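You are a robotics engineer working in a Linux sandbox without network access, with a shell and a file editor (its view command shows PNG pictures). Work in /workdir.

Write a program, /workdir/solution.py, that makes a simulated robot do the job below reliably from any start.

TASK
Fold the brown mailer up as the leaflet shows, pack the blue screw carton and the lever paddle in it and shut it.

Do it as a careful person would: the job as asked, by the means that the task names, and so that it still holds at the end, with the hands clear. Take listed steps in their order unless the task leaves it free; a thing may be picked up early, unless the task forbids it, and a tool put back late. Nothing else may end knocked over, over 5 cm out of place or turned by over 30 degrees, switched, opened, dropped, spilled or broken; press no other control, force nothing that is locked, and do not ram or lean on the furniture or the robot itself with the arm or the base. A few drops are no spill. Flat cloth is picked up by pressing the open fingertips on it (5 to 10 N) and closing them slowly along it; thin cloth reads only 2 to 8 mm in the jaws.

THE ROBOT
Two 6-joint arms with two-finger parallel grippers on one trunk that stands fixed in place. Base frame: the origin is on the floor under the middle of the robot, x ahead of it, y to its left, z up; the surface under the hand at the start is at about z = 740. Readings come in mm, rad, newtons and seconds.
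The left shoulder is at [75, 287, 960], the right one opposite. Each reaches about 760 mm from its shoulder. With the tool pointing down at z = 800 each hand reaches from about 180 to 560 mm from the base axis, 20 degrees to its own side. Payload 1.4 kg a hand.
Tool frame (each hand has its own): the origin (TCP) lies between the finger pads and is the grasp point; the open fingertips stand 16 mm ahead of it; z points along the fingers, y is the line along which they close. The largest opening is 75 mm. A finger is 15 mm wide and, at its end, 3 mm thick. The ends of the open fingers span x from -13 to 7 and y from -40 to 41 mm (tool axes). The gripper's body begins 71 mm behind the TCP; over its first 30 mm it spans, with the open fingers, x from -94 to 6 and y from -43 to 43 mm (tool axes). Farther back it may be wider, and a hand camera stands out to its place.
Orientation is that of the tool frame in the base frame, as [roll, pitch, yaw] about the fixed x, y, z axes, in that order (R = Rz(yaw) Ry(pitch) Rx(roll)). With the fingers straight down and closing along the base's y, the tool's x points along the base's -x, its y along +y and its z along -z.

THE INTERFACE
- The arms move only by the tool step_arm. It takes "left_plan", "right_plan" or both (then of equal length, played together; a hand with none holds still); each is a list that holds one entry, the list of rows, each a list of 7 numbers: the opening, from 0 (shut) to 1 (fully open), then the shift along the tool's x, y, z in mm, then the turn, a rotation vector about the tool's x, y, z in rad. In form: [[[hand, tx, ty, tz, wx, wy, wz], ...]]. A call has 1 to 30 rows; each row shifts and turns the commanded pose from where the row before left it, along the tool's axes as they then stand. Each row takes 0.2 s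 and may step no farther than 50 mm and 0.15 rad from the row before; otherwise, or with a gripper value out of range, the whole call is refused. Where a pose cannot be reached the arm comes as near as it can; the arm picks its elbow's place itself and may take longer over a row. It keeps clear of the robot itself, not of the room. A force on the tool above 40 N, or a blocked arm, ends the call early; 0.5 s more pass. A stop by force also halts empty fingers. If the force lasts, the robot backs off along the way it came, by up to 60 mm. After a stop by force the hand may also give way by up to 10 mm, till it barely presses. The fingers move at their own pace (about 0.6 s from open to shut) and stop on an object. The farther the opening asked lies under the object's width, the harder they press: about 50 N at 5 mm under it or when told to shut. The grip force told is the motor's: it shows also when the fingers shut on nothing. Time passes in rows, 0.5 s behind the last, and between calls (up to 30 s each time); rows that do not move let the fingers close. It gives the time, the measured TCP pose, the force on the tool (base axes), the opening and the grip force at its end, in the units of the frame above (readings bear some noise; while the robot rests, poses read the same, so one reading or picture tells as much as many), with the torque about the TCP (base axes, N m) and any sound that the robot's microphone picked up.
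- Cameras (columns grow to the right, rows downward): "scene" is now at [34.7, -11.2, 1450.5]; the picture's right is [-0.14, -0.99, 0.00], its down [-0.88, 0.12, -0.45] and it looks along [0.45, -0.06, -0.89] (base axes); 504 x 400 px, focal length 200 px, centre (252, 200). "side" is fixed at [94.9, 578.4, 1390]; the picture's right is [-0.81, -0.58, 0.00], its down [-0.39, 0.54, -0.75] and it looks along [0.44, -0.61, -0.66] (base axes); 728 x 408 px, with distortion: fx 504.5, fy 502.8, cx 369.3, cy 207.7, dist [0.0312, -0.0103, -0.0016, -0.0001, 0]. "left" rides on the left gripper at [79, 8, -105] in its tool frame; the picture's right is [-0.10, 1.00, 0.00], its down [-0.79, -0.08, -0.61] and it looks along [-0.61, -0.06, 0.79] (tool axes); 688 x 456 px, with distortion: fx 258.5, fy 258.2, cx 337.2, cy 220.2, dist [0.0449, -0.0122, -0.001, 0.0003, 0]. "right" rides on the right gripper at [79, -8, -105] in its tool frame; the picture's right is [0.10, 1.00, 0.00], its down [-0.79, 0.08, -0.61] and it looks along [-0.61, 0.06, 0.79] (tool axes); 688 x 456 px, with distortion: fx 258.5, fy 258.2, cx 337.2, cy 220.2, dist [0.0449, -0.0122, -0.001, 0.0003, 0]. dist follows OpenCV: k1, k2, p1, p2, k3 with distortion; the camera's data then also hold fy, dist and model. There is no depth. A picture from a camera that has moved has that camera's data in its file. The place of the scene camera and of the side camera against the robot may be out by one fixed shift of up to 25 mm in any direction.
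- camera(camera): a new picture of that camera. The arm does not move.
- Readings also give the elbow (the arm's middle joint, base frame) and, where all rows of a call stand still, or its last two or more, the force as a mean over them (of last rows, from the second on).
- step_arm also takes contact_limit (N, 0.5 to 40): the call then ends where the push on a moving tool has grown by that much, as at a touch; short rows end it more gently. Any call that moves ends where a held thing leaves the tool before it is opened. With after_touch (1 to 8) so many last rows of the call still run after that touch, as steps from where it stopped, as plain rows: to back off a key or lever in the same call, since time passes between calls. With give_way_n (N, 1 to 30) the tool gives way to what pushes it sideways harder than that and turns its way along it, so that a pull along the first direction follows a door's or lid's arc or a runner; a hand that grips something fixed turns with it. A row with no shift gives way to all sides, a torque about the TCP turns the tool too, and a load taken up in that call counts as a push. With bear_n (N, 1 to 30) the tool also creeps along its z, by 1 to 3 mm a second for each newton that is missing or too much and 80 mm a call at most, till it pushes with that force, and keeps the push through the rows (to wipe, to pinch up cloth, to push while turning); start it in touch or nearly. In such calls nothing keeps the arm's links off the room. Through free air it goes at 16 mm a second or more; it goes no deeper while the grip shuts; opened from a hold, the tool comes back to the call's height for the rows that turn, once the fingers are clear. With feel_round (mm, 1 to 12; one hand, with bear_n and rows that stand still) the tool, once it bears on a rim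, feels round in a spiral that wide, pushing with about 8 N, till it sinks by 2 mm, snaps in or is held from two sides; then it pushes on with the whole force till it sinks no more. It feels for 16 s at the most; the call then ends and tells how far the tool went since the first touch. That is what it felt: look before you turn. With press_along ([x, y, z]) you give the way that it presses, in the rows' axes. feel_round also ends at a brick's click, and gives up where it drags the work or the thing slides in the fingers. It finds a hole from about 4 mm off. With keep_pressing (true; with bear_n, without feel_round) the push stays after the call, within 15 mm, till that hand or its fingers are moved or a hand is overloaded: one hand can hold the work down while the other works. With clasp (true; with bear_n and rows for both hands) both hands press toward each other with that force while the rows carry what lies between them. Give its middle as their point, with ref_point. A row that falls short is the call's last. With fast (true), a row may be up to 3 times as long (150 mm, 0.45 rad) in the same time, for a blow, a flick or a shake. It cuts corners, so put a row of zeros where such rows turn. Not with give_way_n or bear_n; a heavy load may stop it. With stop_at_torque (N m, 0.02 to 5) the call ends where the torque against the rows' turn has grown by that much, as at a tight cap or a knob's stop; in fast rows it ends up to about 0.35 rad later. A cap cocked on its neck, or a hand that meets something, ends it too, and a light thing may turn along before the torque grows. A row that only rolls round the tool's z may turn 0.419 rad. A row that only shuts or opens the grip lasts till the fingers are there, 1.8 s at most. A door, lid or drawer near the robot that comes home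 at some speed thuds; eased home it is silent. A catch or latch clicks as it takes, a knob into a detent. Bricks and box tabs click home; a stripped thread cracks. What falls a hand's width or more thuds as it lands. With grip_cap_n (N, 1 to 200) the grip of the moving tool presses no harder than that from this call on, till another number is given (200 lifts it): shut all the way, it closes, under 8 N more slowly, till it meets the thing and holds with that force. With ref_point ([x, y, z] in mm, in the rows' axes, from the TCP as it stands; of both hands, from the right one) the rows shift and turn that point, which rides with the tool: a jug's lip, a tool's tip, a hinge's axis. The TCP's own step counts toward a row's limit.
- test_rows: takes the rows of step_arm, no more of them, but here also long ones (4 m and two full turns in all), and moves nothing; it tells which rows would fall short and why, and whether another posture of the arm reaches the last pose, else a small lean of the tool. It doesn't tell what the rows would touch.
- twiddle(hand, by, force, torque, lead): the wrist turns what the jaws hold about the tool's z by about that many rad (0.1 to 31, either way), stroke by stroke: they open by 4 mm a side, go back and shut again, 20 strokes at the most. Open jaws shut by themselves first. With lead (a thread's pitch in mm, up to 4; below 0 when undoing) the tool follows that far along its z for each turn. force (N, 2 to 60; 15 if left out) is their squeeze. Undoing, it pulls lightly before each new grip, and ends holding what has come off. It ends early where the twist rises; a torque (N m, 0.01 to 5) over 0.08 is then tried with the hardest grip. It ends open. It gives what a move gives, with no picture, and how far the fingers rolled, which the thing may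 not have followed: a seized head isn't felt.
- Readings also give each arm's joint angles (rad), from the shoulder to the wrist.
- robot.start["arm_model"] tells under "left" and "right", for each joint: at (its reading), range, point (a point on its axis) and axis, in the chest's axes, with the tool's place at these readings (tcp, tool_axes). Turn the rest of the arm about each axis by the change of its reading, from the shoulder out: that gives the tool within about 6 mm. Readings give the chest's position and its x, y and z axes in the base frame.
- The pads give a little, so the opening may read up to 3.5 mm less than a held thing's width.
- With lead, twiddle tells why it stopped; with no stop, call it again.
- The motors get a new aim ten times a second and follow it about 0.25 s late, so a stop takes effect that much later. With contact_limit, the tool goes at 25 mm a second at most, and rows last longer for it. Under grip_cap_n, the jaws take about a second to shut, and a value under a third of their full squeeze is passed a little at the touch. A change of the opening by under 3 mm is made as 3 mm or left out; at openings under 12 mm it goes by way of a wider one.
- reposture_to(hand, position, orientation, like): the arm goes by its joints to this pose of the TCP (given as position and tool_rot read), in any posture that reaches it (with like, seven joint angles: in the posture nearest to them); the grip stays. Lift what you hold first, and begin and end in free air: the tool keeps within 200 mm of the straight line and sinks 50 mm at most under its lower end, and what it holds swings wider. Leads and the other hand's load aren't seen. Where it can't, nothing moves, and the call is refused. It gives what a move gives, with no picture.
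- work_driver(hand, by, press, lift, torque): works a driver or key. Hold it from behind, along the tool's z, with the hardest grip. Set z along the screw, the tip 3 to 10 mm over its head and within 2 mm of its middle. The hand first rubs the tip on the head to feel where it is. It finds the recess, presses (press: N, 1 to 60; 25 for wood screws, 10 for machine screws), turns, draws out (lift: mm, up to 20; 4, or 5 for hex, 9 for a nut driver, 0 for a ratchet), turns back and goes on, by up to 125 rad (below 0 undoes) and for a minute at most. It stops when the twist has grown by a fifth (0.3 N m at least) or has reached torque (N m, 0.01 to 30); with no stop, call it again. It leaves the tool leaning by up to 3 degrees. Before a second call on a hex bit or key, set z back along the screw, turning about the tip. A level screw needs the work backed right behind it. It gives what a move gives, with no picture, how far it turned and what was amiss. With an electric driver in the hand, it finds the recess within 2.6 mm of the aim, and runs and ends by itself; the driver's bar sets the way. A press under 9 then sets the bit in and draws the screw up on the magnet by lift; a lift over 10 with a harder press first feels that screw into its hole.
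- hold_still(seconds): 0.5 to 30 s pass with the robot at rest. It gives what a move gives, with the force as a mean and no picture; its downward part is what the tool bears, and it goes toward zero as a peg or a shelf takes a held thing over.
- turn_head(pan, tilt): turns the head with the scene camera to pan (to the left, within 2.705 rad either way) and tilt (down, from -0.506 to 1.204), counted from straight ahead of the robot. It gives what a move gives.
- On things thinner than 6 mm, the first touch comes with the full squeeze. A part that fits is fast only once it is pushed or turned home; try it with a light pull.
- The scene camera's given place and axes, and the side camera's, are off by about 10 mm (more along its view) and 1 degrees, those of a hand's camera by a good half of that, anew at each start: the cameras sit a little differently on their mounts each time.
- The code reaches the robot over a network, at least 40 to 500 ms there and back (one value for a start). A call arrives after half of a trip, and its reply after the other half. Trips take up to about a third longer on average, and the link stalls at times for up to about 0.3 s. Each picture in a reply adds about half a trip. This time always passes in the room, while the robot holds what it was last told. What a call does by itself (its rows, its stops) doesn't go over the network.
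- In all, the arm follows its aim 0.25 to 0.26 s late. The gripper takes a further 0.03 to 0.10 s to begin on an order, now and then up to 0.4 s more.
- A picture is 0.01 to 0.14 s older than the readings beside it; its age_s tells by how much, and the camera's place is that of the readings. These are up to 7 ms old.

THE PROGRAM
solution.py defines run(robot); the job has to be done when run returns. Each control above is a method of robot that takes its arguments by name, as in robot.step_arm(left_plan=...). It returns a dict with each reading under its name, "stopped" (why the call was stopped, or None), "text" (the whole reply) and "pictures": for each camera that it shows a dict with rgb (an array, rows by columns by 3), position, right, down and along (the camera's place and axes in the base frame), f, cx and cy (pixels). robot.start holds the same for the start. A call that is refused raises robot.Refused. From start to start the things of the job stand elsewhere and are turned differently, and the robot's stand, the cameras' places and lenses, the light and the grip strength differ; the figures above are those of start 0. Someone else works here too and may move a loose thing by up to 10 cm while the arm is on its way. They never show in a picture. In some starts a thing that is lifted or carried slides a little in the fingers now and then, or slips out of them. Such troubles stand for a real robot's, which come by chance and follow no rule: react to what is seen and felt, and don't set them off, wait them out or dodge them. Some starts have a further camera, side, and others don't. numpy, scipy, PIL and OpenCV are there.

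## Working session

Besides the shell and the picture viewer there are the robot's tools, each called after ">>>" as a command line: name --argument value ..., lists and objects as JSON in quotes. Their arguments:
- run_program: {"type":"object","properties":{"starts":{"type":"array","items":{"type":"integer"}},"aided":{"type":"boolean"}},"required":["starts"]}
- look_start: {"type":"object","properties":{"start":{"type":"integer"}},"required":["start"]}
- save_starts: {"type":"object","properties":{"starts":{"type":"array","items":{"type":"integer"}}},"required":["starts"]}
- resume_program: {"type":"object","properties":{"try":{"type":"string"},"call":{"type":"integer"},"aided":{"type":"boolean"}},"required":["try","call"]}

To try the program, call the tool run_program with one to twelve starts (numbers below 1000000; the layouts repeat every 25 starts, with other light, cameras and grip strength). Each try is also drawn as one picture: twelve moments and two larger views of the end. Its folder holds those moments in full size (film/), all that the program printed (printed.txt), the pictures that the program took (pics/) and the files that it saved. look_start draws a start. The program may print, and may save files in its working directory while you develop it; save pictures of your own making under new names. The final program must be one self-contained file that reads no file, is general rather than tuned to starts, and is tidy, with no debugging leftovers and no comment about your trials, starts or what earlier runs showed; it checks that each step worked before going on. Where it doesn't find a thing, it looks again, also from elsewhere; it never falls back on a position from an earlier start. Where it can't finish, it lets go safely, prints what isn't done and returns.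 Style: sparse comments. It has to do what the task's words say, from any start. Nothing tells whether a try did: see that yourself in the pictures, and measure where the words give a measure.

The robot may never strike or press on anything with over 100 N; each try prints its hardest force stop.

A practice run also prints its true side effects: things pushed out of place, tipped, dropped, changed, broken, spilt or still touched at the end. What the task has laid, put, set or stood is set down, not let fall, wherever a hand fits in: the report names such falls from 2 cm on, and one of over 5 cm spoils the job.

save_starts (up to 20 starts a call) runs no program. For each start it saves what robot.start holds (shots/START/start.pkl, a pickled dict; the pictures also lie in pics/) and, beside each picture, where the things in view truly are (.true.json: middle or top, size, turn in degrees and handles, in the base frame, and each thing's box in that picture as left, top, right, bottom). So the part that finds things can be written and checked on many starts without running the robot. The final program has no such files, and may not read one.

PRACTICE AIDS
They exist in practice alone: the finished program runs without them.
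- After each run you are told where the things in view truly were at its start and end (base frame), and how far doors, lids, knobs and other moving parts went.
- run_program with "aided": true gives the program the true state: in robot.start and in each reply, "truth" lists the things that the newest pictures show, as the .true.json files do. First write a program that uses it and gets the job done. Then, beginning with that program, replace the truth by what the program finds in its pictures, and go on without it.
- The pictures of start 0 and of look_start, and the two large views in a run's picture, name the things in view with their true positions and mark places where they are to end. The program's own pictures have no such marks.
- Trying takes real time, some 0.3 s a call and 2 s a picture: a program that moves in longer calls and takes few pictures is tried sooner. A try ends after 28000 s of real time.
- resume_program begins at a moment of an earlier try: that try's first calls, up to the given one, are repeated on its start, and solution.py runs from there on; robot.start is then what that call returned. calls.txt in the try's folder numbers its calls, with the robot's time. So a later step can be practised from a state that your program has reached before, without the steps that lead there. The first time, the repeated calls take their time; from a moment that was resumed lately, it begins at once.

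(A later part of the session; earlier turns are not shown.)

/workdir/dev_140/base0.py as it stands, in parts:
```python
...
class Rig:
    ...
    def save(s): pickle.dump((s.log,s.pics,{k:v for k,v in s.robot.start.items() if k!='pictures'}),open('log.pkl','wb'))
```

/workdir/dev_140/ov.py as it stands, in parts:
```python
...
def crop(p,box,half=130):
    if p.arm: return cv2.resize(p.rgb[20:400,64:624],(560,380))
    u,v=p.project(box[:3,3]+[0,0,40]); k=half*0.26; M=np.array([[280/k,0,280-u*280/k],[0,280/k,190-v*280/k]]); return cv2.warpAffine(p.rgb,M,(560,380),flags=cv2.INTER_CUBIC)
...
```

View /workdir/v/a.jpg

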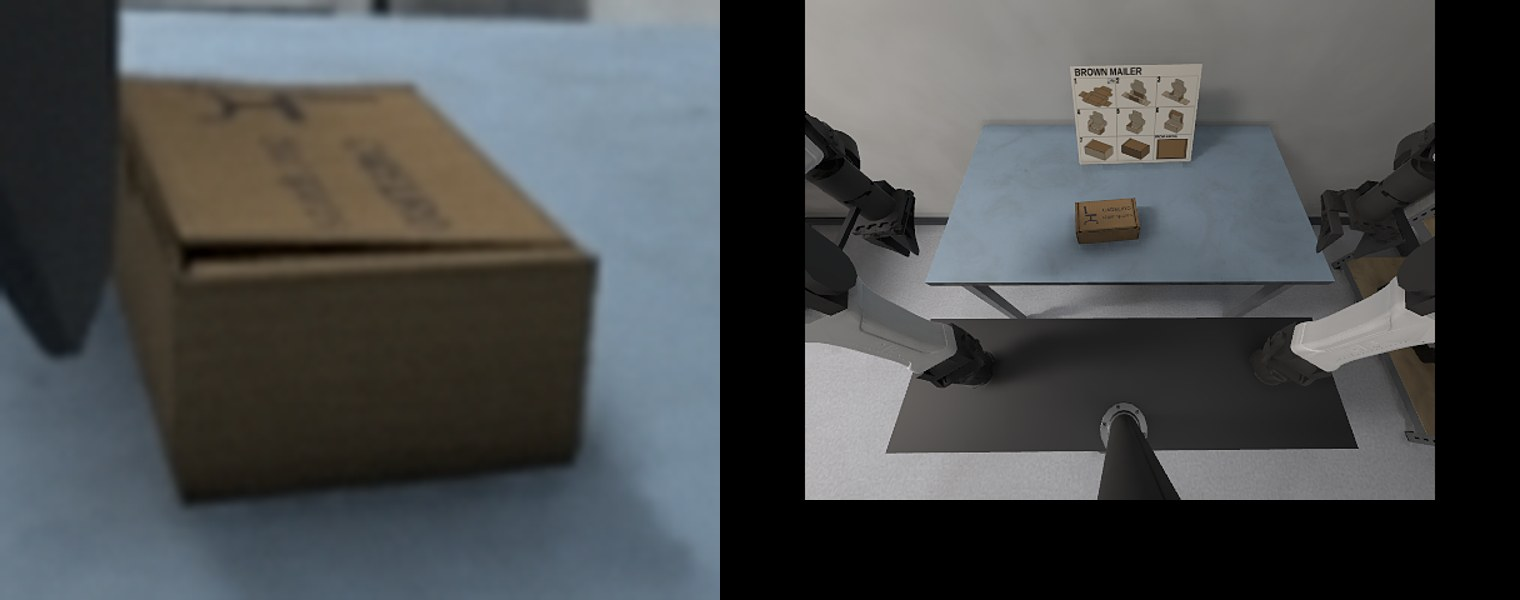

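View /workdir/runs/146_start203/film.png

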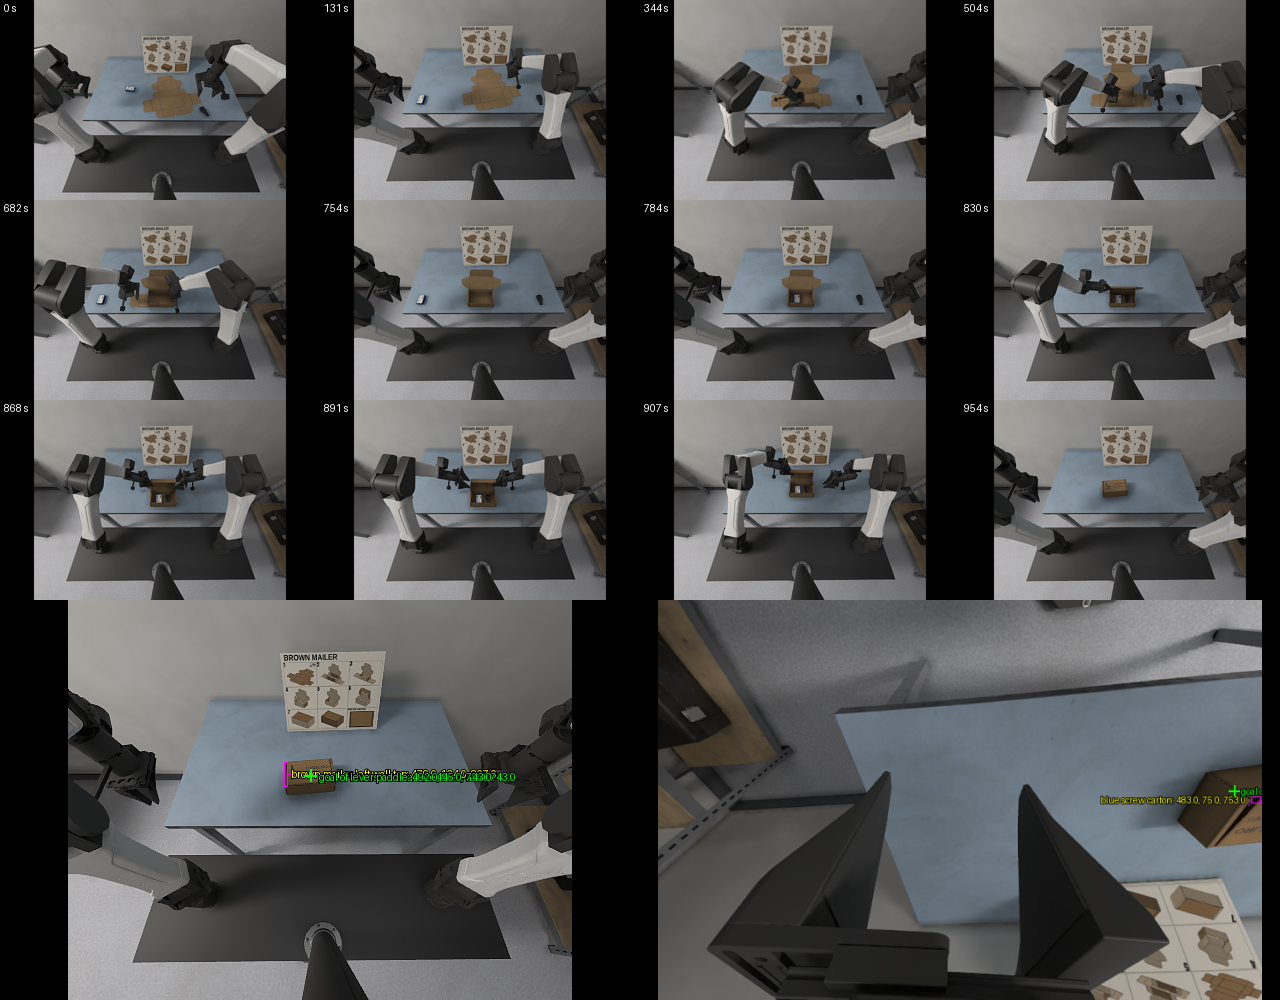

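```bash
cd /workdir && python - <<'E'
from PIL import Image, ImageDraw
r='runs/146_start203/pics/'
fs=['549','551','557','559','579']
s=Image.new('RGB',(5*330,330))
for i,f in enumerate(fs):
    im=Image.open(r+f+'_scene.png')
    s.paste(im.crop((180,100,320,240)).resize((330,330),Image.LANCZOS),(330*i,0))
    ImageDraw.Draw(s).text((330*i+4,4),f,fill='yellow')
s.save('v/a.jpg',quality=88)
E
cat dev/p4_hands.py | sed -n 1,200p; ls runs/146_start194/pics | tr '\n' ' '; cat runs/146_start194/printed.txt
```

```text
# ---------------------------------------------------------------- what the hands do with card

def down(force):
    return np.array([0, 0, -float(force), 0, 0, 0])


class Fork:
    """Poses of a hand whose jaws open across a crease: u runs along the flat flap, z out of the card."""

    def __init__(self, arm, frame, way=None, pitch=0):
        self.arm, self.frame, self.pitch = arm, frame, pitch
        self.floor = CARD / 2 + 5.5 * abs(np.sin(np.radians(pitch)))
        self.way = way or (1 if wrap(yaw_of(frame) - arm.bearing(frame[:3, 3])) < 0 else -1)
        self.force = arm.strength(self(0, 0, 0, 70), 25)

    def __call__(self, u, z, lean=0, width=0, pitch=None, along=0):
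        """The inner fingertip at (u, z); lean points the fingers outward."""
        a = np.radians(lean)
        spot = [u + width / 2 * np.cos(a), self.way * along, z + width / 2 * np.sin(a)]
        return self.frame @ pose(spot, facing(90 * self.way, self.pitch if pitch is None else pitch, -self.way * lean))

    def weight(self, T, downward, inward, offset):
        """A push, in shares of the full one, that acts that far toward the inner finger."""
        force = -self.force * (downward * UP + inward * self.frame[:3, 0])
        return np.r_[force, np.cross(T[:3, 1] * self.way * offset, force)]


class Hands(Scout):
    slips = 0  # strokes in a row that have lost a flat flap

    def rise(self, arm, height=70):
        self.follow({arm: [arm.near(raised(arm.tip(), z)) for z in (0, 4, 15, 40, height)]})

    def pinch(self, arm, force, what, least=0.8, most=9):
        """Shuts the jaws, and tells by their opening that the thing is between them."""
        self.jaws({arm: 0}, grip_cap_n=force)
        dbg('pinched ' + what, arm, None)
        if DRY[0]: arm.opening = least + 2
        if not least < arm.opening < most:
            raise Failed(f"the jaws missed the {what}")

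    def hold(self, arm, T, force=30):
        """Pins the card to the table with the shut fingers."""
        self.travel({arm: raised(T, 70)}, grips={arm: [0]}, grip_cap_n=200)
        self.move({arm: raised(T, 7)}, step=18, free=False)
        self.follow({arm: [raised(T, h) for h in (4, 1, 0, 0)]}, push={arm: [down(f) for f in (0, 3, 7, 10)]})
        force = arm.strength(T, force)
        while force > 16 and not arm.clears(arm.aims([arm.tip()], [down(force)])[0], 4):  # the aim lies far beyond the table
            force -= 1
        self.bear(arm, force)

    def release(self, arm, height=60):
        arm.press = 0
        path = [arm.near(raised(arm.tip(), z)) for z in (0, 6, 16, min(35, height), height)]
        self.follow({arm: path}, push={arm: [down(f) for f in (8, 0, 0, 0, 0)]})

    def unhand(self, arm, opening):
        """Stops pressing and opens the jaws."""
        arm.press = 0
        T = arm.tip()
        self.follow({arm: [T] * 4 + [raised(T, 1)] * 2}, grips={arm: [arm.grip] * 3 + [opening]})

    def let_go(self, arm, opening=0.35, height=70):
        self.unhand(arm, opening)
        self.rise(arm, height)

    def lift(self, arm, fork, length, tops):
        """Squeezes a flat flap from crease to edge and tips it up, stroke by stroke; tells whether the last one held it."""
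        u, before = max(-8, length - 70), self.box
        self.travel({arm: raised(fork(u, fork.floor, -2.3, 75), 70)}, grips={arm: [1]}, grip_cap_n=200)
        if self.observe() > 25:
            raise Failed("the mailer has been moved")
        fork.frame = self.box @ inv(before) @ fork.frame
        note('lift', fork.pitch, fork.force)
        fork = self.plant(arm, fork, u)
        for top in tops:
            self.squeeze(arm, fork, length - u - 2)
            if DRY[0]: arm.opening = 64
            before, after = arm.opening, self.stroke(arm, fork, top)
            self.slips = (self.slips + 1) * (after < before - 11 and before > 63)
            if after < 47:  # the flap stands steep between the jaws
                break
        self.rise(arm, 95)
        return after > before - 11

    def plant(self, arm, fork, u):
        """Stands the open fingers astride a flap with the weight on the inner one, just behind the crease."""
        T = aim = fork(u, fork.floor, -2.3, 75)
        for again in (True, True, False):
            self.move({arm: raised(aim, 6)}, step=15, free=False, exact=1.5)
            self.follow({arm: [raised(aim, h) for h in (3, 0, 0)]}, push={arm: [fork.weight(T, f, 0, 0) for f in (0.05, 0.25, 0.55)]})
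            for _ in range(2):
                self.follow({arm: [arm.tip()]}, push={arm: fork.weight(T, 1, 0.1, 22)})
            drift = (arm.tip() - T)[:3, 3] * [1, 1, 0]
            note('plant', arm.name, fork.frame[:3, :3].T @ (arm.tip() - T)[:3, 3])
            if not again or abs(drift @ fork.frame[:3, 0]) < 3.5:
                break
            self.release(arm, 16)
            aim = pose(-drift) @ aim
        return Fork(arm, arm.tip() @ inv(T) @ fork.frame @ pose([u, 0, 0]), fork.way, fork.pitch)

    def squeeze(self, arm, fork, width):
        """Shuts the jaws on the flap's edge; where the outer finger passes over it, tilts the hand further."""
        for lean in np.array([-2.5, -4.5, -6.5]) - 1.7 * (self.slips % 3):
            T = fork(0, fork.floor, lean, width)
            self.follow({arm: [T]}, push={arm: fork.weight(T, 1, 0.14, 0.3 * width)}, grips={arm: [0]},
                        grip_cap_n=0.44 * fork.force, rest=3)
            note('squeeze', lean, arm.opening)
            if arm.opening > 40 or DRY[0]:
                return
            self.spread(arm, fork, 0, lean - 2)
        raise Failed("the jaws slip over the flap's edge")

    def spread(self, arm, fork, lean, end):
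        """Opens the jaws and rolls the hand from lean to end, all on the inner fingertip."""
        widths = np.r_[np.linspace(arm.opening, 75, 2 + int((75 - arm.opening) / 20))[1:], 75]
        leans = np.linspace(lean, end, 2 + int(lean / 7))[1:]
        path = [fork(0, fork.floor, lean, w) for w in widths] + [fork(0, fork.floor, a, 75) for a in leans]
        self.follow({arm: path}, push={arm: [fork.weight(T, 0.85, 0, 30) for T in path]}, grips={arm: widths / 75}, grip_cap_n=200)

    def stroke(self, arm, fork, top):
        """Tips a squeezed flap up by rolling the hand over the inner finger, lets go and rolls back; gives its last width."""
        width = arm.opening
        path = [fork(0, fork.floor, a, width) for a in [0, 4, 9, *np.linspace(15, top, 2 + int((top - 15) / 7))]]
        self.follow({arm: path}, push={arm: [fork.weight(T, 1, 0.16, width / 2) for T in path]}, grips={arm: [(width - 14) / 75]})
        dbg('stroke', arm, fork.frame)
        width = arm.opening
        self.spread(arm, fork, top, -2.3)
        return width

    def sweep(self, arm, crease, stations, orient, stiffness, step=14, rest=1):
        """Pushes a flap round its crease; a station is (place along the crease, angle, radius).

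        orient is the hand's orientation, or one for each station.
        """
        turns = [pose(R=R) for R in np.broadcast_to(orient, (len(stations), 3, 3))]
        path, pushes = [], []
        for a, b, A, B in zip(stations, stations[1:], turns, turns[1:]):
            length = max(abs(b[0] - a[0]), np.radians(abs(b[1] - a[1])) * b[2], abs(b[2] - a[2]))
            count = 1 + int(max(length / step, gap(A, B)[1] / 0.12))
            rub = 0.3 * np.clip((b[2] - a[2]) / 10, -1, 1)
            for t in np.arange(1, count + 1) / count:
                along, angle, radius = np.add(a, t * np.subtract(b, a))
                c, s = np.cos(np.radians(angle)), np.sin(np.radians(angle))
                path.append(pose(apply(crease, [radius * c, along, radius * s]), between(A, B, t)[:3, :3]))
                force = stiffness * np.clip(10 + angle, 0, 29 + 0.4 * angle) / radius * (b[1] > a[1])
                pushes.append(crease[:3, :3] @ [-s + rub * c, 0, c + rub * s] * force)
        self.follow({arm: path}, push={arm: pushes}, rest=rest)

    def polar(self, arm, crease):
        x, _, z = apply(inv(crease), arm.tip()[:3, 3])
        return np.degrees(np.arctan2(z, x)) % 360, np.hypot(x, z)

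    def flatten(self, arm, crease, goal=163):
        """Bears down on a wall that leans over the floor, so that it springs back no further than upright."""
        for share in (0.7, 1, 1, 1, 1):
            angle = np.radians(self.polar(arm, crease)[0])
            way = crease[:3, :3] @ [-np.sin(angle), 0, np.cos(angle)]
            self.follow({arm: [arm.tip()]}, push={arm: share * arm.strength(arm.tip(), 26) * way}, rest=2)
            dbg(f'flatten {np.round(self.polar(arm, crease))}', arm, crease)
            if self.polar(arm, crease)[0] > goal:
                break

    def trace(self, forks, stations, step=12, **options):
        """Takes the inner fingertips through stations: a fork's six numbers, then the push along u and z."""
        rows = []
        for a, b in zip(stations, stations[1:]):
            change = np.subtract(b, a)
            count = 1 + int(max(np.abs(change[:6]) / [step, step, 7, 16, 7, step]))
            rows += [a + change * k / count for k in range(1, count + 1)]
        self.follow({fork.arm: [fork(*row[:6]) for row in rows] for fork in forks},
                    push={fork.arm: [fork.frame[:3, :3] @ [row[6], 0, row[7]] for row in rows] for fork in forks},
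                    grips={fork.arm: [row[3] / 75 for row in rows] for fork in forks}, **options)
000_left.json 000_left.png 000_right.json 000_right.png 000_scene.json 000_scene.png 000_side.json 000_side.png 003_scene.json 003_scene.png 005_left.json 005_left.png 008_left.json 008_left.png 010_left.json 010_left.png 013_left.json 013_left.png 015_left.json 015_left.png 018_left.json 018_left.png 020_left.json 020_left.png 022_left.json 022_left.png 025_left.json 025_left.png 030_right.json 030_right.png 032_right.json 032_right.png 034_right.json 034_right.png 037_right.json 037_right.png 039_right.json 039_right.png 042_right.json 042_right.png 044_right.json 044_right.png 046_right.json 046_right.png 049_right.json 049_right.png 051_scene.json 051_scene.png 052_scene.json 052_scene.png 054_scene.json 054_scene.png 056_left.json 056_left.png 071_scene.json 071_scene.png 073_scene.json 073_scene.png 075_right.json 075_right.png 089_scene.json 089_scene.png 091_scene.json 091_scene.png 106_scene.json 106_scene.png 108_scene.json 108_scene.png 110_scene.json 110_scene.png 112_scene.json 112_scene.png 135_scene.json 135_scene.png 137_scene.json 137_scene.png 155_scene.json 155_scene.png 167_scene.json 167_scene.png 169_scene.json 169_scene.png 192_scene.json 192_scene.png 210_scene.json 210_scene.png 233_scene.json 233_scene.png 243_scene.json 243_scene.png 251_scene.json 251_scene.png 261_scene.json 261_scene.png 280_scene.json 280_scene.png 288_scene.json 288_scene.png 297_scene.json 297_scene.png 315_scene.json 315_scene.png 324_scene.json 324_scene.png 342_scene.json 342_scene.png 344_scene.json 344_scene.png 362_scene.json 362_scene.png 364_scene.json 364_scene.png 384_scene.json 384_scene.png 391_scene.json 391_scene.png 400_scene.json 400_scene.png 420_scene.json 420_scene.png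 430_scene.json 430_scene.png 437_scene.json 437_scene.png 460_scene.json 460_scene.png 468_scene.json 468_scene.png 470_scene.json 470_scene.png 488_scene.json 488_scene.png 514_scene.json 514_scene.png 515_scene.json 515_scene.png 516_scene.json 516_scene.png 518_scene.json 518_scene.png 520_left.json 520_left.png 528_scene.json 528_scene.png 535_scene.json 535_scene.png 536_scene.json 536_scene.png 537_scene.json 537_scene.png 538_scene.json 538_scene.png 540_scene.json 540_scene.png 542_right.json 542_right.png 549_scene.json 549_scene.png 559_scene.json 559_scene.png 560_scene.json 560_scene.png 567_scene.json 567_scene.png 584_scene.json 584_scene.png 589_scene.json 589_scene.png 591_scene.json 591_scene.png 593_scene.json 593_scene.png 595_scene.json 595_scene.png 597_scene.json 597_scene.png 605_scene.json 605_scene.png 610_scene.json 610_scene.png 612_scene.json 612_scene.png 614_scene.json 614_scene.png 616_scene.json 616_scene.png 618_scene.json 618_scene.png 624_scene.json 624_scene.png 626_scene.json 626_scene.png 644_scene.json 644_scene.png 645_right.json 645_right.png Trouble while trying to roll the right side: the side flap stays flat
The mailer is folded, packed and shut.
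```

View /workdir/v/a.jpg

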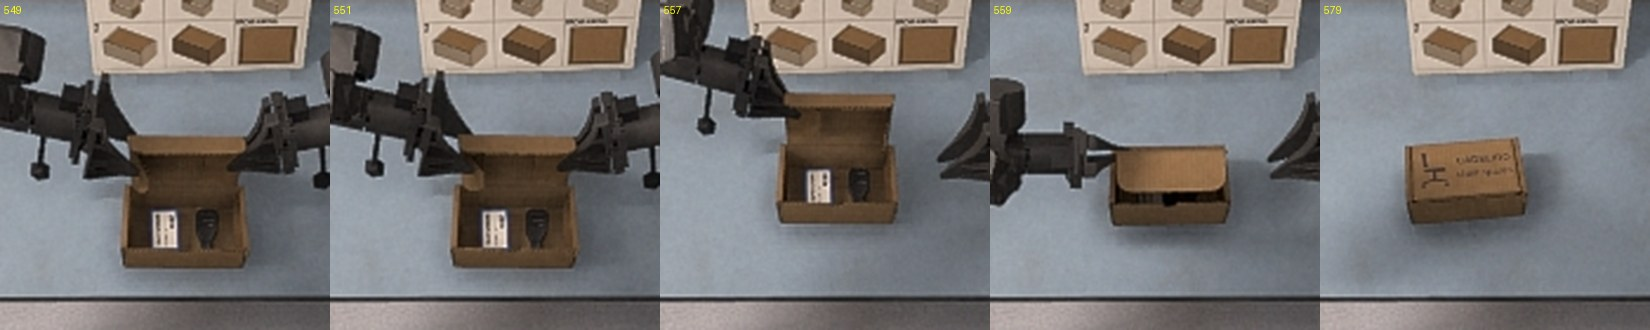

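```bash
cd /workdir && python - <<'E'
from PIL import Image, ImageDraw
r='runs/146_start194/pics/'
fs=['297','315','324','342','344','362','364','384','391','400','420','430','437','460','468','470','488','514']
s=Image.new('RGB',(6*270,3*240))
for i,f in enumerate(fs):
    im=Image.open(r+f+'_scene.png')
    s.paste(im.crop((170,110,350,270)).resize((270,240),Image.LANCZOS),(270*(i%6),240*(i//6)))
    ImageDraw.Draw(s).text((270*(i%6)+4,240*(i//6)+4),f,fill='yellow')
s.save('v/a.jpg',quality=88)
E
grep -h -A6 "== shut the lid" runs/140_start15*/log.txt | head -5; for f in runs/13[5-9]_*/log.txt runs/140_*/log.txt; do grep "observe\|seen\|fit" $f | tail -1 | cut -c1-200; done | tail -30
```

```text
== shut the lid call 480 t 926.9
#485 astride | box 1 0 0 | front=90 | tip 10 -0 11 off -0 -0 -1 F 15 -15 25 o60 g0
#486 ridge | box 2 1 0 | lid=45 tuck flap=90 | tip -25 -2 20 off -5 -2 0 F -8 1 -2 o60 g1
  [ 487 STOPPED stopped in row 6 (right hand): the held thing left the tool; the comma forces before [-0.8, 1.0, 9.0] [-2.0, 0.6, 4.7] after [-0.1, 0.7, 0.2] [-0.6, 0.1, 0.9] ]
#489 ridge | box 2 6 2 | tuck flap=115 | tip -30 -1 11 off 2 -1 -4 F 7 -9 14 o38 g1
```

View /workdir/v/a.jpg

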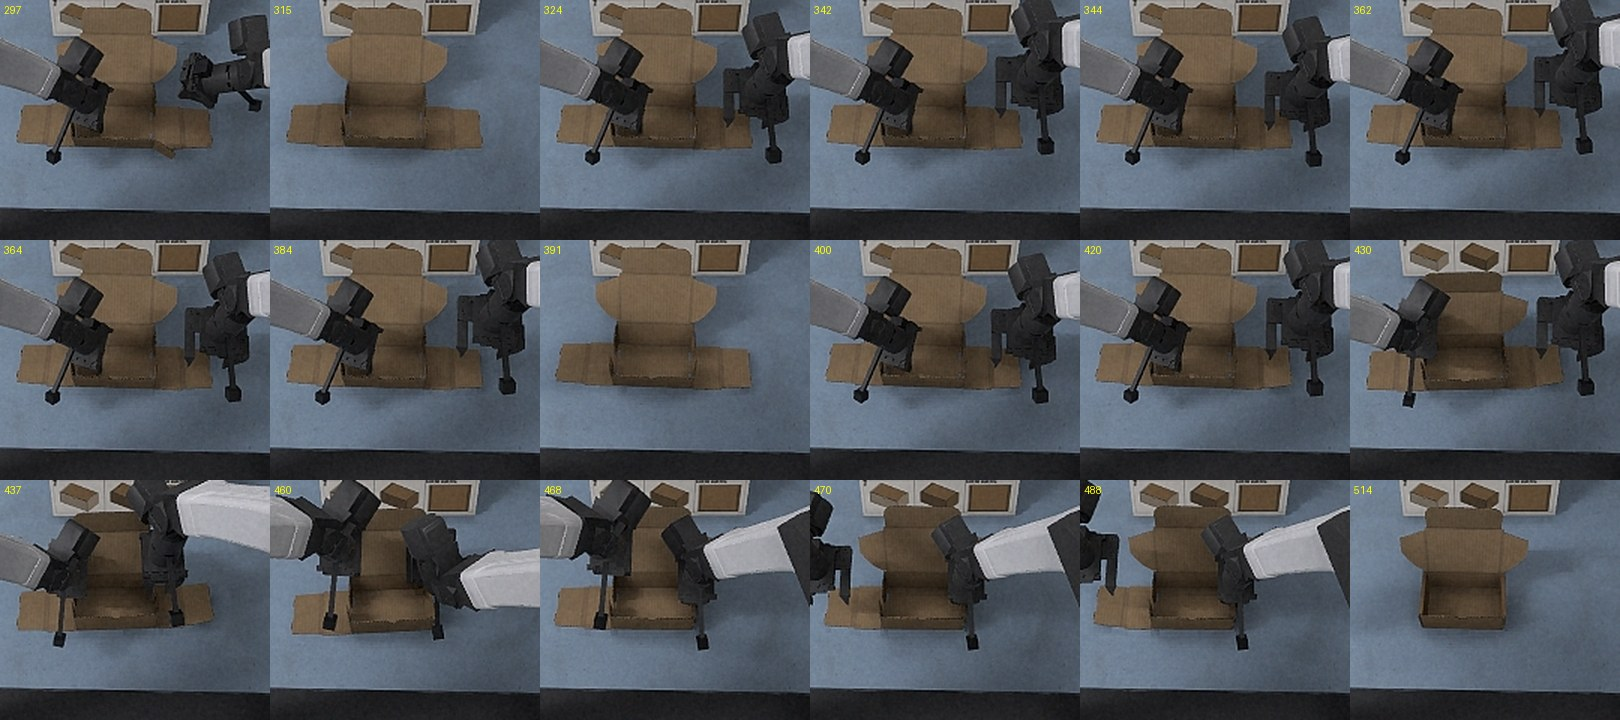

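```bash
cd /workdir && python - <<'E'
from PIL import Image, ImageDraw
s=Image.new('RGB',(1600,520))
a=Image.open('runs/146_start194/pics/645_right.png').crop((290,130,440,280)).resize((520,520),Image.LANCZOS).rotate(180)
b=Image.open('runs/146_start194/pics/514_scene.png').crop((225,160,305,240)).resize((520,520),Image.LANCZOS)
c=Image.open('runs/146_start194/pics/644_scene.png').crop((215,140,305,230)).resize((520,520),Image.LANCZOS)
s.paste(a,(0,0));s.paste(b,(530,0));s.paste(c,(1060,0))
s.save('v/a.jpg',quality=90)
E
tail -22 runs/140_start158/log.txt | cut -c1-220
```

```text
#524 obs err [-0.5  0.7] 0.0 moved [6.5 5.6] 2.8 share 68  | 
#525 swung | box 1 -2 2 | lid=43 | tip -59 2 112 off -1 -5 -3 F 5 -1 -12 o5 g23
#526 obs err [-0.9 -0.3] -0.1 moved [ 0.6 -2. ] 1.9 share 84  | 
END 14@902 172 103 69 43
STEP 15
== shut the lid call 526 t 902.2
#528 astride | box 2 2 0 |  | tip 11 -1 11 off 0 -1 -1 F -3 0 8 o60 g0
#529 ridge | box 2 2 0 | lid=45 tuck flap=91 | tip -26 -2 20 off -5 -2 0 F -9 3 -4 o61 g1
#530 ridge | box 2 6 1 | tuck flap=115 | tip -30 -2 13 off 3 -2 -2 F 2 -5 12 o37 g2
#531 lowered 26 | box -2 12 6 | lid=66 | tip -62 -4 90 off -3 3 -4 F 1 -4 -9 o5 g23
#533 left | box -6 22 9 | Lwing=103 tuck flap=105 | tip 50 1 8 off 1 0 3 F 5 -11 -13 o17 g0
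#534 holder gone | box -6 22 9 |  | tip 31 -11 93 off 1 9 7 F 7 -8 -2 o36 g1
#535 entered | box -5 20 8 | front=91 lid=75 tuck flap=102 | tip 30 -19 83 off -0 3 7 F 0 0 -12 o39 g0
#536 on finger [ 33. -11.  88.] [29. -5. 96.] | box -3 14 5 | lid=77 tuck flap=101 | tip 33 -33 80 off 4 -7 -7 F -11 14 -2 o47 g1
#537 on finger [ 33. -15.  81.] [29. -5. 96.] | box -3 13 5 | lid=79 | tip 33 -50 79 off 3 -11 -13 F 5 -9 1 o70 g0
#538 on finger [ 39. -28.  62.] [29. -9. 70.] | box 4 6 2 | front=89 lid=92 tuck flap=88 | tip 39 -63 61 off 10 -19 -5 F 0 -1 -15 o70 g0
#539 press | box 4 6 2 |  | tip 40 -63 60 off 1 -1 1 F 1 -2 -17 o70 g0
#540 press | box 4 6 2 |  | tip 41 -67 56 off 1 -3 -1 F -0 -1 -24 o70 g0
#544 obs err [-0.5  0. ] 1.0 moved [3.6 6.2] 3.0 share 98 lid:87/92 tuck flap:88/88 | 
END 15@942 92 88 103 103
== end call 545 t 942.1
real s 1034.9 {'step_arm': array([448., 919., 934.]), 'turn_head': array([1., 1., 1.]), 'camera': array([89., 45.,  0.]), 'reposture_to': array([7., 8., 7.])}
```

View /workdir/v/a.jpg

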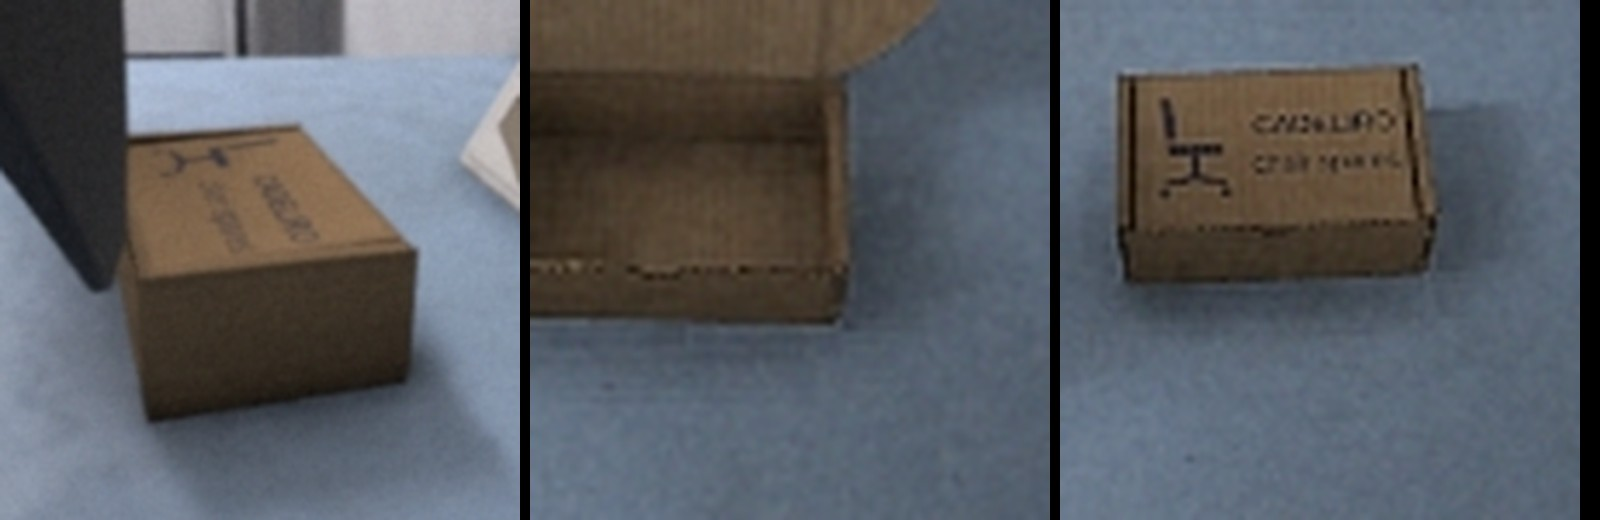

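```bash
cd /workdir && python - <<'E'
from PIL import Image, ImageDraw
import numpy as np, glob, cv2
s=Image.new('RGB',(1600,520))
for i,(r,box) in enumerate((('146_start194',(320,150,420,250)),('146_start193',(320,150,420,250)),('146_start201',(320,150,420,250)))):
    f=sorted(glob.glob(f'runs/{r}/pics/*_right.png'))[-1]
    a=np.array(Image.open(f).crop(box)).astype(np.float32)
    a=cv2.GaussianBlur(a,(0,0),0.7)
    a=np.clip((a-25)*4,0,255).astype(np.uint8)
    s.paste(Image.fromarray(a).resize((520,520),Image.BICUBIC).rotate(180),(530*i,0))
s.save('v/a.jpg',quality=90)
E
grep -h "obs err.*lid:.*tuck" runs/1[34]*/log.txt | grep "/9[0-3] tuck flap:[0-9]*/8[789]" | sed 's/.*share//' | sort | uniq -c | sort -k3 | tail -70 | awk '{print $3}' | sort | uniq -c
```

```text
      4 lid:101/92
      1 lid:103/92
      3 lid:104/92
      1 lid:106/92
      9 lid:87/92
      5 lid:88/92
      1 lid:93/92
```

View /workdir/v/a.jpg

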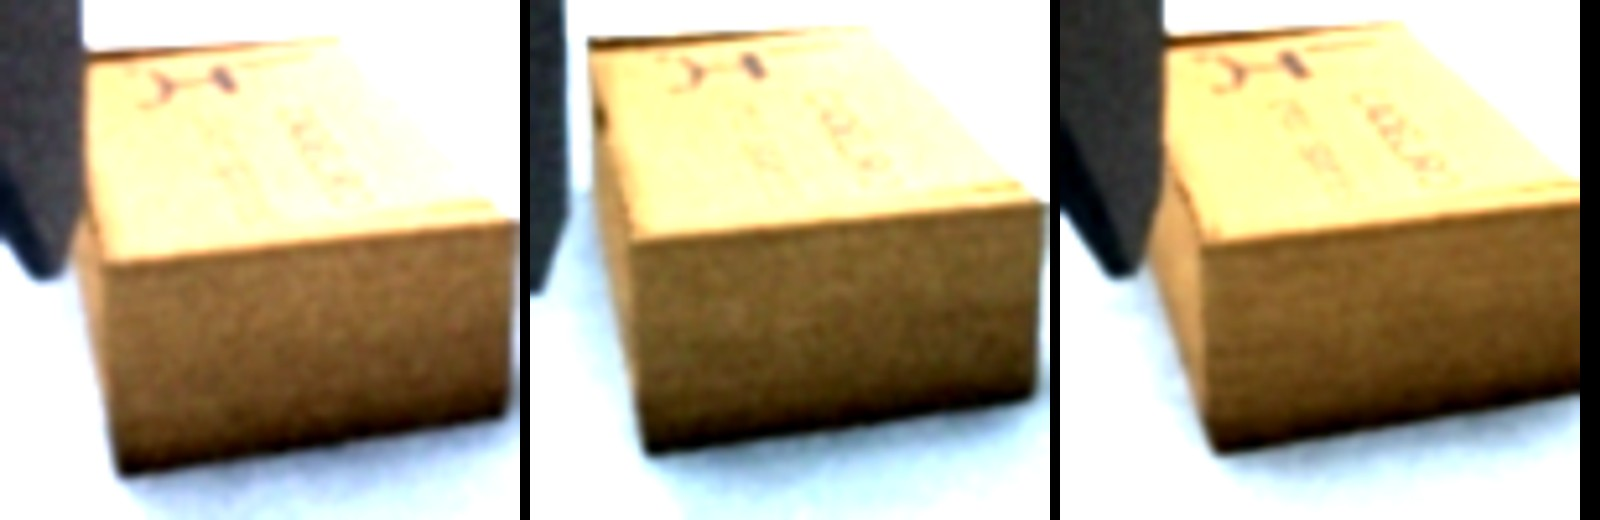

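```bash
cd /workdir && cat dev/p3_scout.py | sed -n 1,150p
```

```text
# ---------------------------------------------------------------- keeping track

# Where a hand looks from: the spot it looks at, its height, and the swing, lean and sway of its fingers.
STATIONS = [(-60, 110, 150, 0, 0, 0), (-40, 60, 110, 50, 5, -20), (0, 30, 130, 95, 10, 10), (0, -40, 70, 30, 25, 15),
            (-70, 0, 100, -20, -10, -10), (-30, 30, 140, -60, 10, 15), (20, 90, 90, -95, 20, -10), (-40, 120, 60, -20, 30, 0),
            (-90, 20, 60, -50, 5, 15)]


class Scout(Rig):
    """Knows where the mailer is and how its creases stand, and calibrates the arms and the scene camera on it."""

    def __init__(self, robot):
        super().__init__(robot)
        self.box = self.eye = self.edge = self.sides = None
        self.angles, self.slack = {}, set()
        self.tips, self.empty, self.places, self.phantoms = {}, {}, {}, []

    def at(self, x, y, z, heading=0, pitch=0, roll=0):
        """A fingertip pose in the box's frame; heading counts from the direction of the lid."""
        return self.box @ pose([x, y, z], facing(90 + heading, pitch, roll))

    def slant(self, spot, azimuth=0, lean=0, heading=0):
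        """A fingertip pose in the box's frame, the fingers leant toward azimuth; both angles count left from the lid's way."""
        toward = about(UP, 90 + azimuth)
        return self.box @ pose(spot, toward @ about([0, -1, 0], lean) @ toward.T @ facing(90 + heading))

    def hinge(self, name, along=0):
        return self.box @ folded(self.angles)[PANELS[name][0]] @ CREASES[name][0] @ pose([0, along, 0])

    def parked(self, arm):
        return pose([270, arm.side * 450, 960], facing(arm.side * 10))

    def park(self, *arms):
        self.travel({arm: [arm.above(arm.goal, max(150, arm.goal[2, 3] - TABLE)), self.parked(arm)] for arm in arms or self.arms})

    def scene(self):
        picture = self.look()
        if self.eye is not None:
            picture.place = self.eye
        return picture

    def find_blank(self):
        self.park()
        for pan, tilt in ((0, 1.1), (0.25, 1.0), (-0.25, 1.0)):
            self.take(self.robot.turn_head(pan=pan, tilt=tilt))
            picture = self.look()
            blank = search_blank(picture)
            if blank is not None:
                self.box = fit_mailer([picture], blank, {}, {}, 20, [0]).box
                return True

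    def observe(self, loose=None, hands=()):
        """Updates the mailer's place and the loose creases, given with how many degrees each may be off; tells how far it had moved."""
        pictures, before = [self.scene(), *map(self.look, hands)], self.box
        free = {**dict.fromkeys(self.slack, 8), **(loose or {})}
        hidden = min(gap(arm.goal, before)[0] for arm in self.arms) < 300

        def search(box, shift):
            return fit_mailer(pictures, *scan_mailer(pictures, box, self.angles, free, shift), free, 8, [0] + [1.5] * len(hands))

        fit = max((search(before, shift) for shift in (0.1, 6, 35)), key=lambda f: f.share - moved(before, f.box) / 2000)
        if fit.share < 0.6 and not hidden:
            around = [search(before @ pose([x, y, 0], about(UP, yaw)), 15) for x in (-40, 40) for y in (-40, 40) for yaw in (-15, 15)]
            fit = max([fit] + [f for f in around if f.share > fit.share + 0.1], key=lambda f: f.share)
        report(self, pictures, fit, loose)
        if fit.share < 0.2:
            if hidden:
                return 0
            raise Failed("the mailer is not in sight")
        self.box = fit.box
        self.angles.update({name: fit.angles[name] for name in loose or ()})
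        return moved(before, self.box)

    def viewpoint(self, arm, target, height, swing, lean, sway):
        """A pose from which the hand's camera sees the target above its own fingers."""
        spot = target + height * UP
        for _ in range(4):
            T = arm.leaning(spot, arm.bearing(spot) + arm.side * swing, lean, arm.side * sway)
            camera = T @ pose(-TIP) @ arm.mount
            ray = camera[:3, :3] @ [0, -0.3, 1]
            spot = spot + 0.8 * (target - camera[:3, 3] - ray * (target[2] - camera[2, 3]) / ray[2])
            spot[0] = max(spot[0], 280)
        return T

    def survey(self, arm):
        """One hand looks at the flat blank from several sides."""
        middle, pictures = apply(self.box, [0, 50, 0]), []
        for dx, dy, *station in STATIONS:
            with suppress(Failed):  # a picture from wherever the hand has got to serves as well
                self.travel({arm: self.viewpoint(arm, middle + [dx, arm.side * dy, 0], *station)}, grips={arm: [1]})
            pictures.append(self.look(arm))
        self.park(arm)
        starts, views = [self.box @ pose([x, y, 0]) for x in (-60, -30, 0, 30, 60) for y in (-60, -30, 0, 30, 60)], []
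        blank = max((fit_mailer(pictures[:1], B, {}, {}, 20, [0], (30, 20, 12, 8, 4)) for B in starts), key=lambda f: f.share).box
        for picture in pictures:
            fit = fit_mailer([picture], blank, {}, {}, 0, [15], (30, 20, 12, 8, 4, 3, 3))
            if fit.share > 0.25:
                views.append((picture, inv(blank) @ fit.cameras[0], fit.covariance[3:, 3:]))
        self.tips[arm] = fingertip_pixels(pictures)
        return views

    def calibrate(self):
        views = self.survey(self.left) + self.survey(self.right)
        if self.observe() > 3 or len(views) < 14 or any(tips is None for tips in self.tips.values()):
            return False
        blank = calibrate(self.arms, views, self.tips, self.box)
        note("calibration", *(np.round(a.cal, 1) for a in self.arms))
        picture = self.look()
        picture.place = blank @ inv(self.box) @ picture.place
        self.eye = picture.place = fit_mailer([picture], blank, {}, {}, 0, [12]).cameras[0]
        self.box, (self.edge, self.sides) = blank, table_edges(picture)
        for arm in self.arms:
            arm.goal = arm.tip()
        return True

    def find_item(self, item):
        """Looks for an item on the table: from the head, unless that has misled it there before, then from each hand."""
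        self.park()
        bounds = (self.edge - 10, self.edge + 500), (-self.sides[-1], self.sides[1])
        place = search_item(self.scene(), item, *bounds)
        if place is not None and any(gap(place, phantom)[0] < 25 for phantom in self.phantoms):
            place = None
        for arm in sorted(self.arms, key=lambda arm: -arm.side * self.places.get(item.name, self.box)[1, 3]):
            for x, y in ((150, 500), (320, 380), (200, 150)):
                if place is None:
                    target = np.array([self.edge + x, arm.side * y, TABLE])
                    self.travel({arm: self.viewpoint(arm, target, 260, 0, 10, 0)}, grips={arm: [1]})
                    place = search_item(self.look(arm), item, *bounds)
                    self.park(arm)
        if place is None:
            raise Failed(f"the {item.name} is not in sight")
        self.places[item.name] = place
        return place
```

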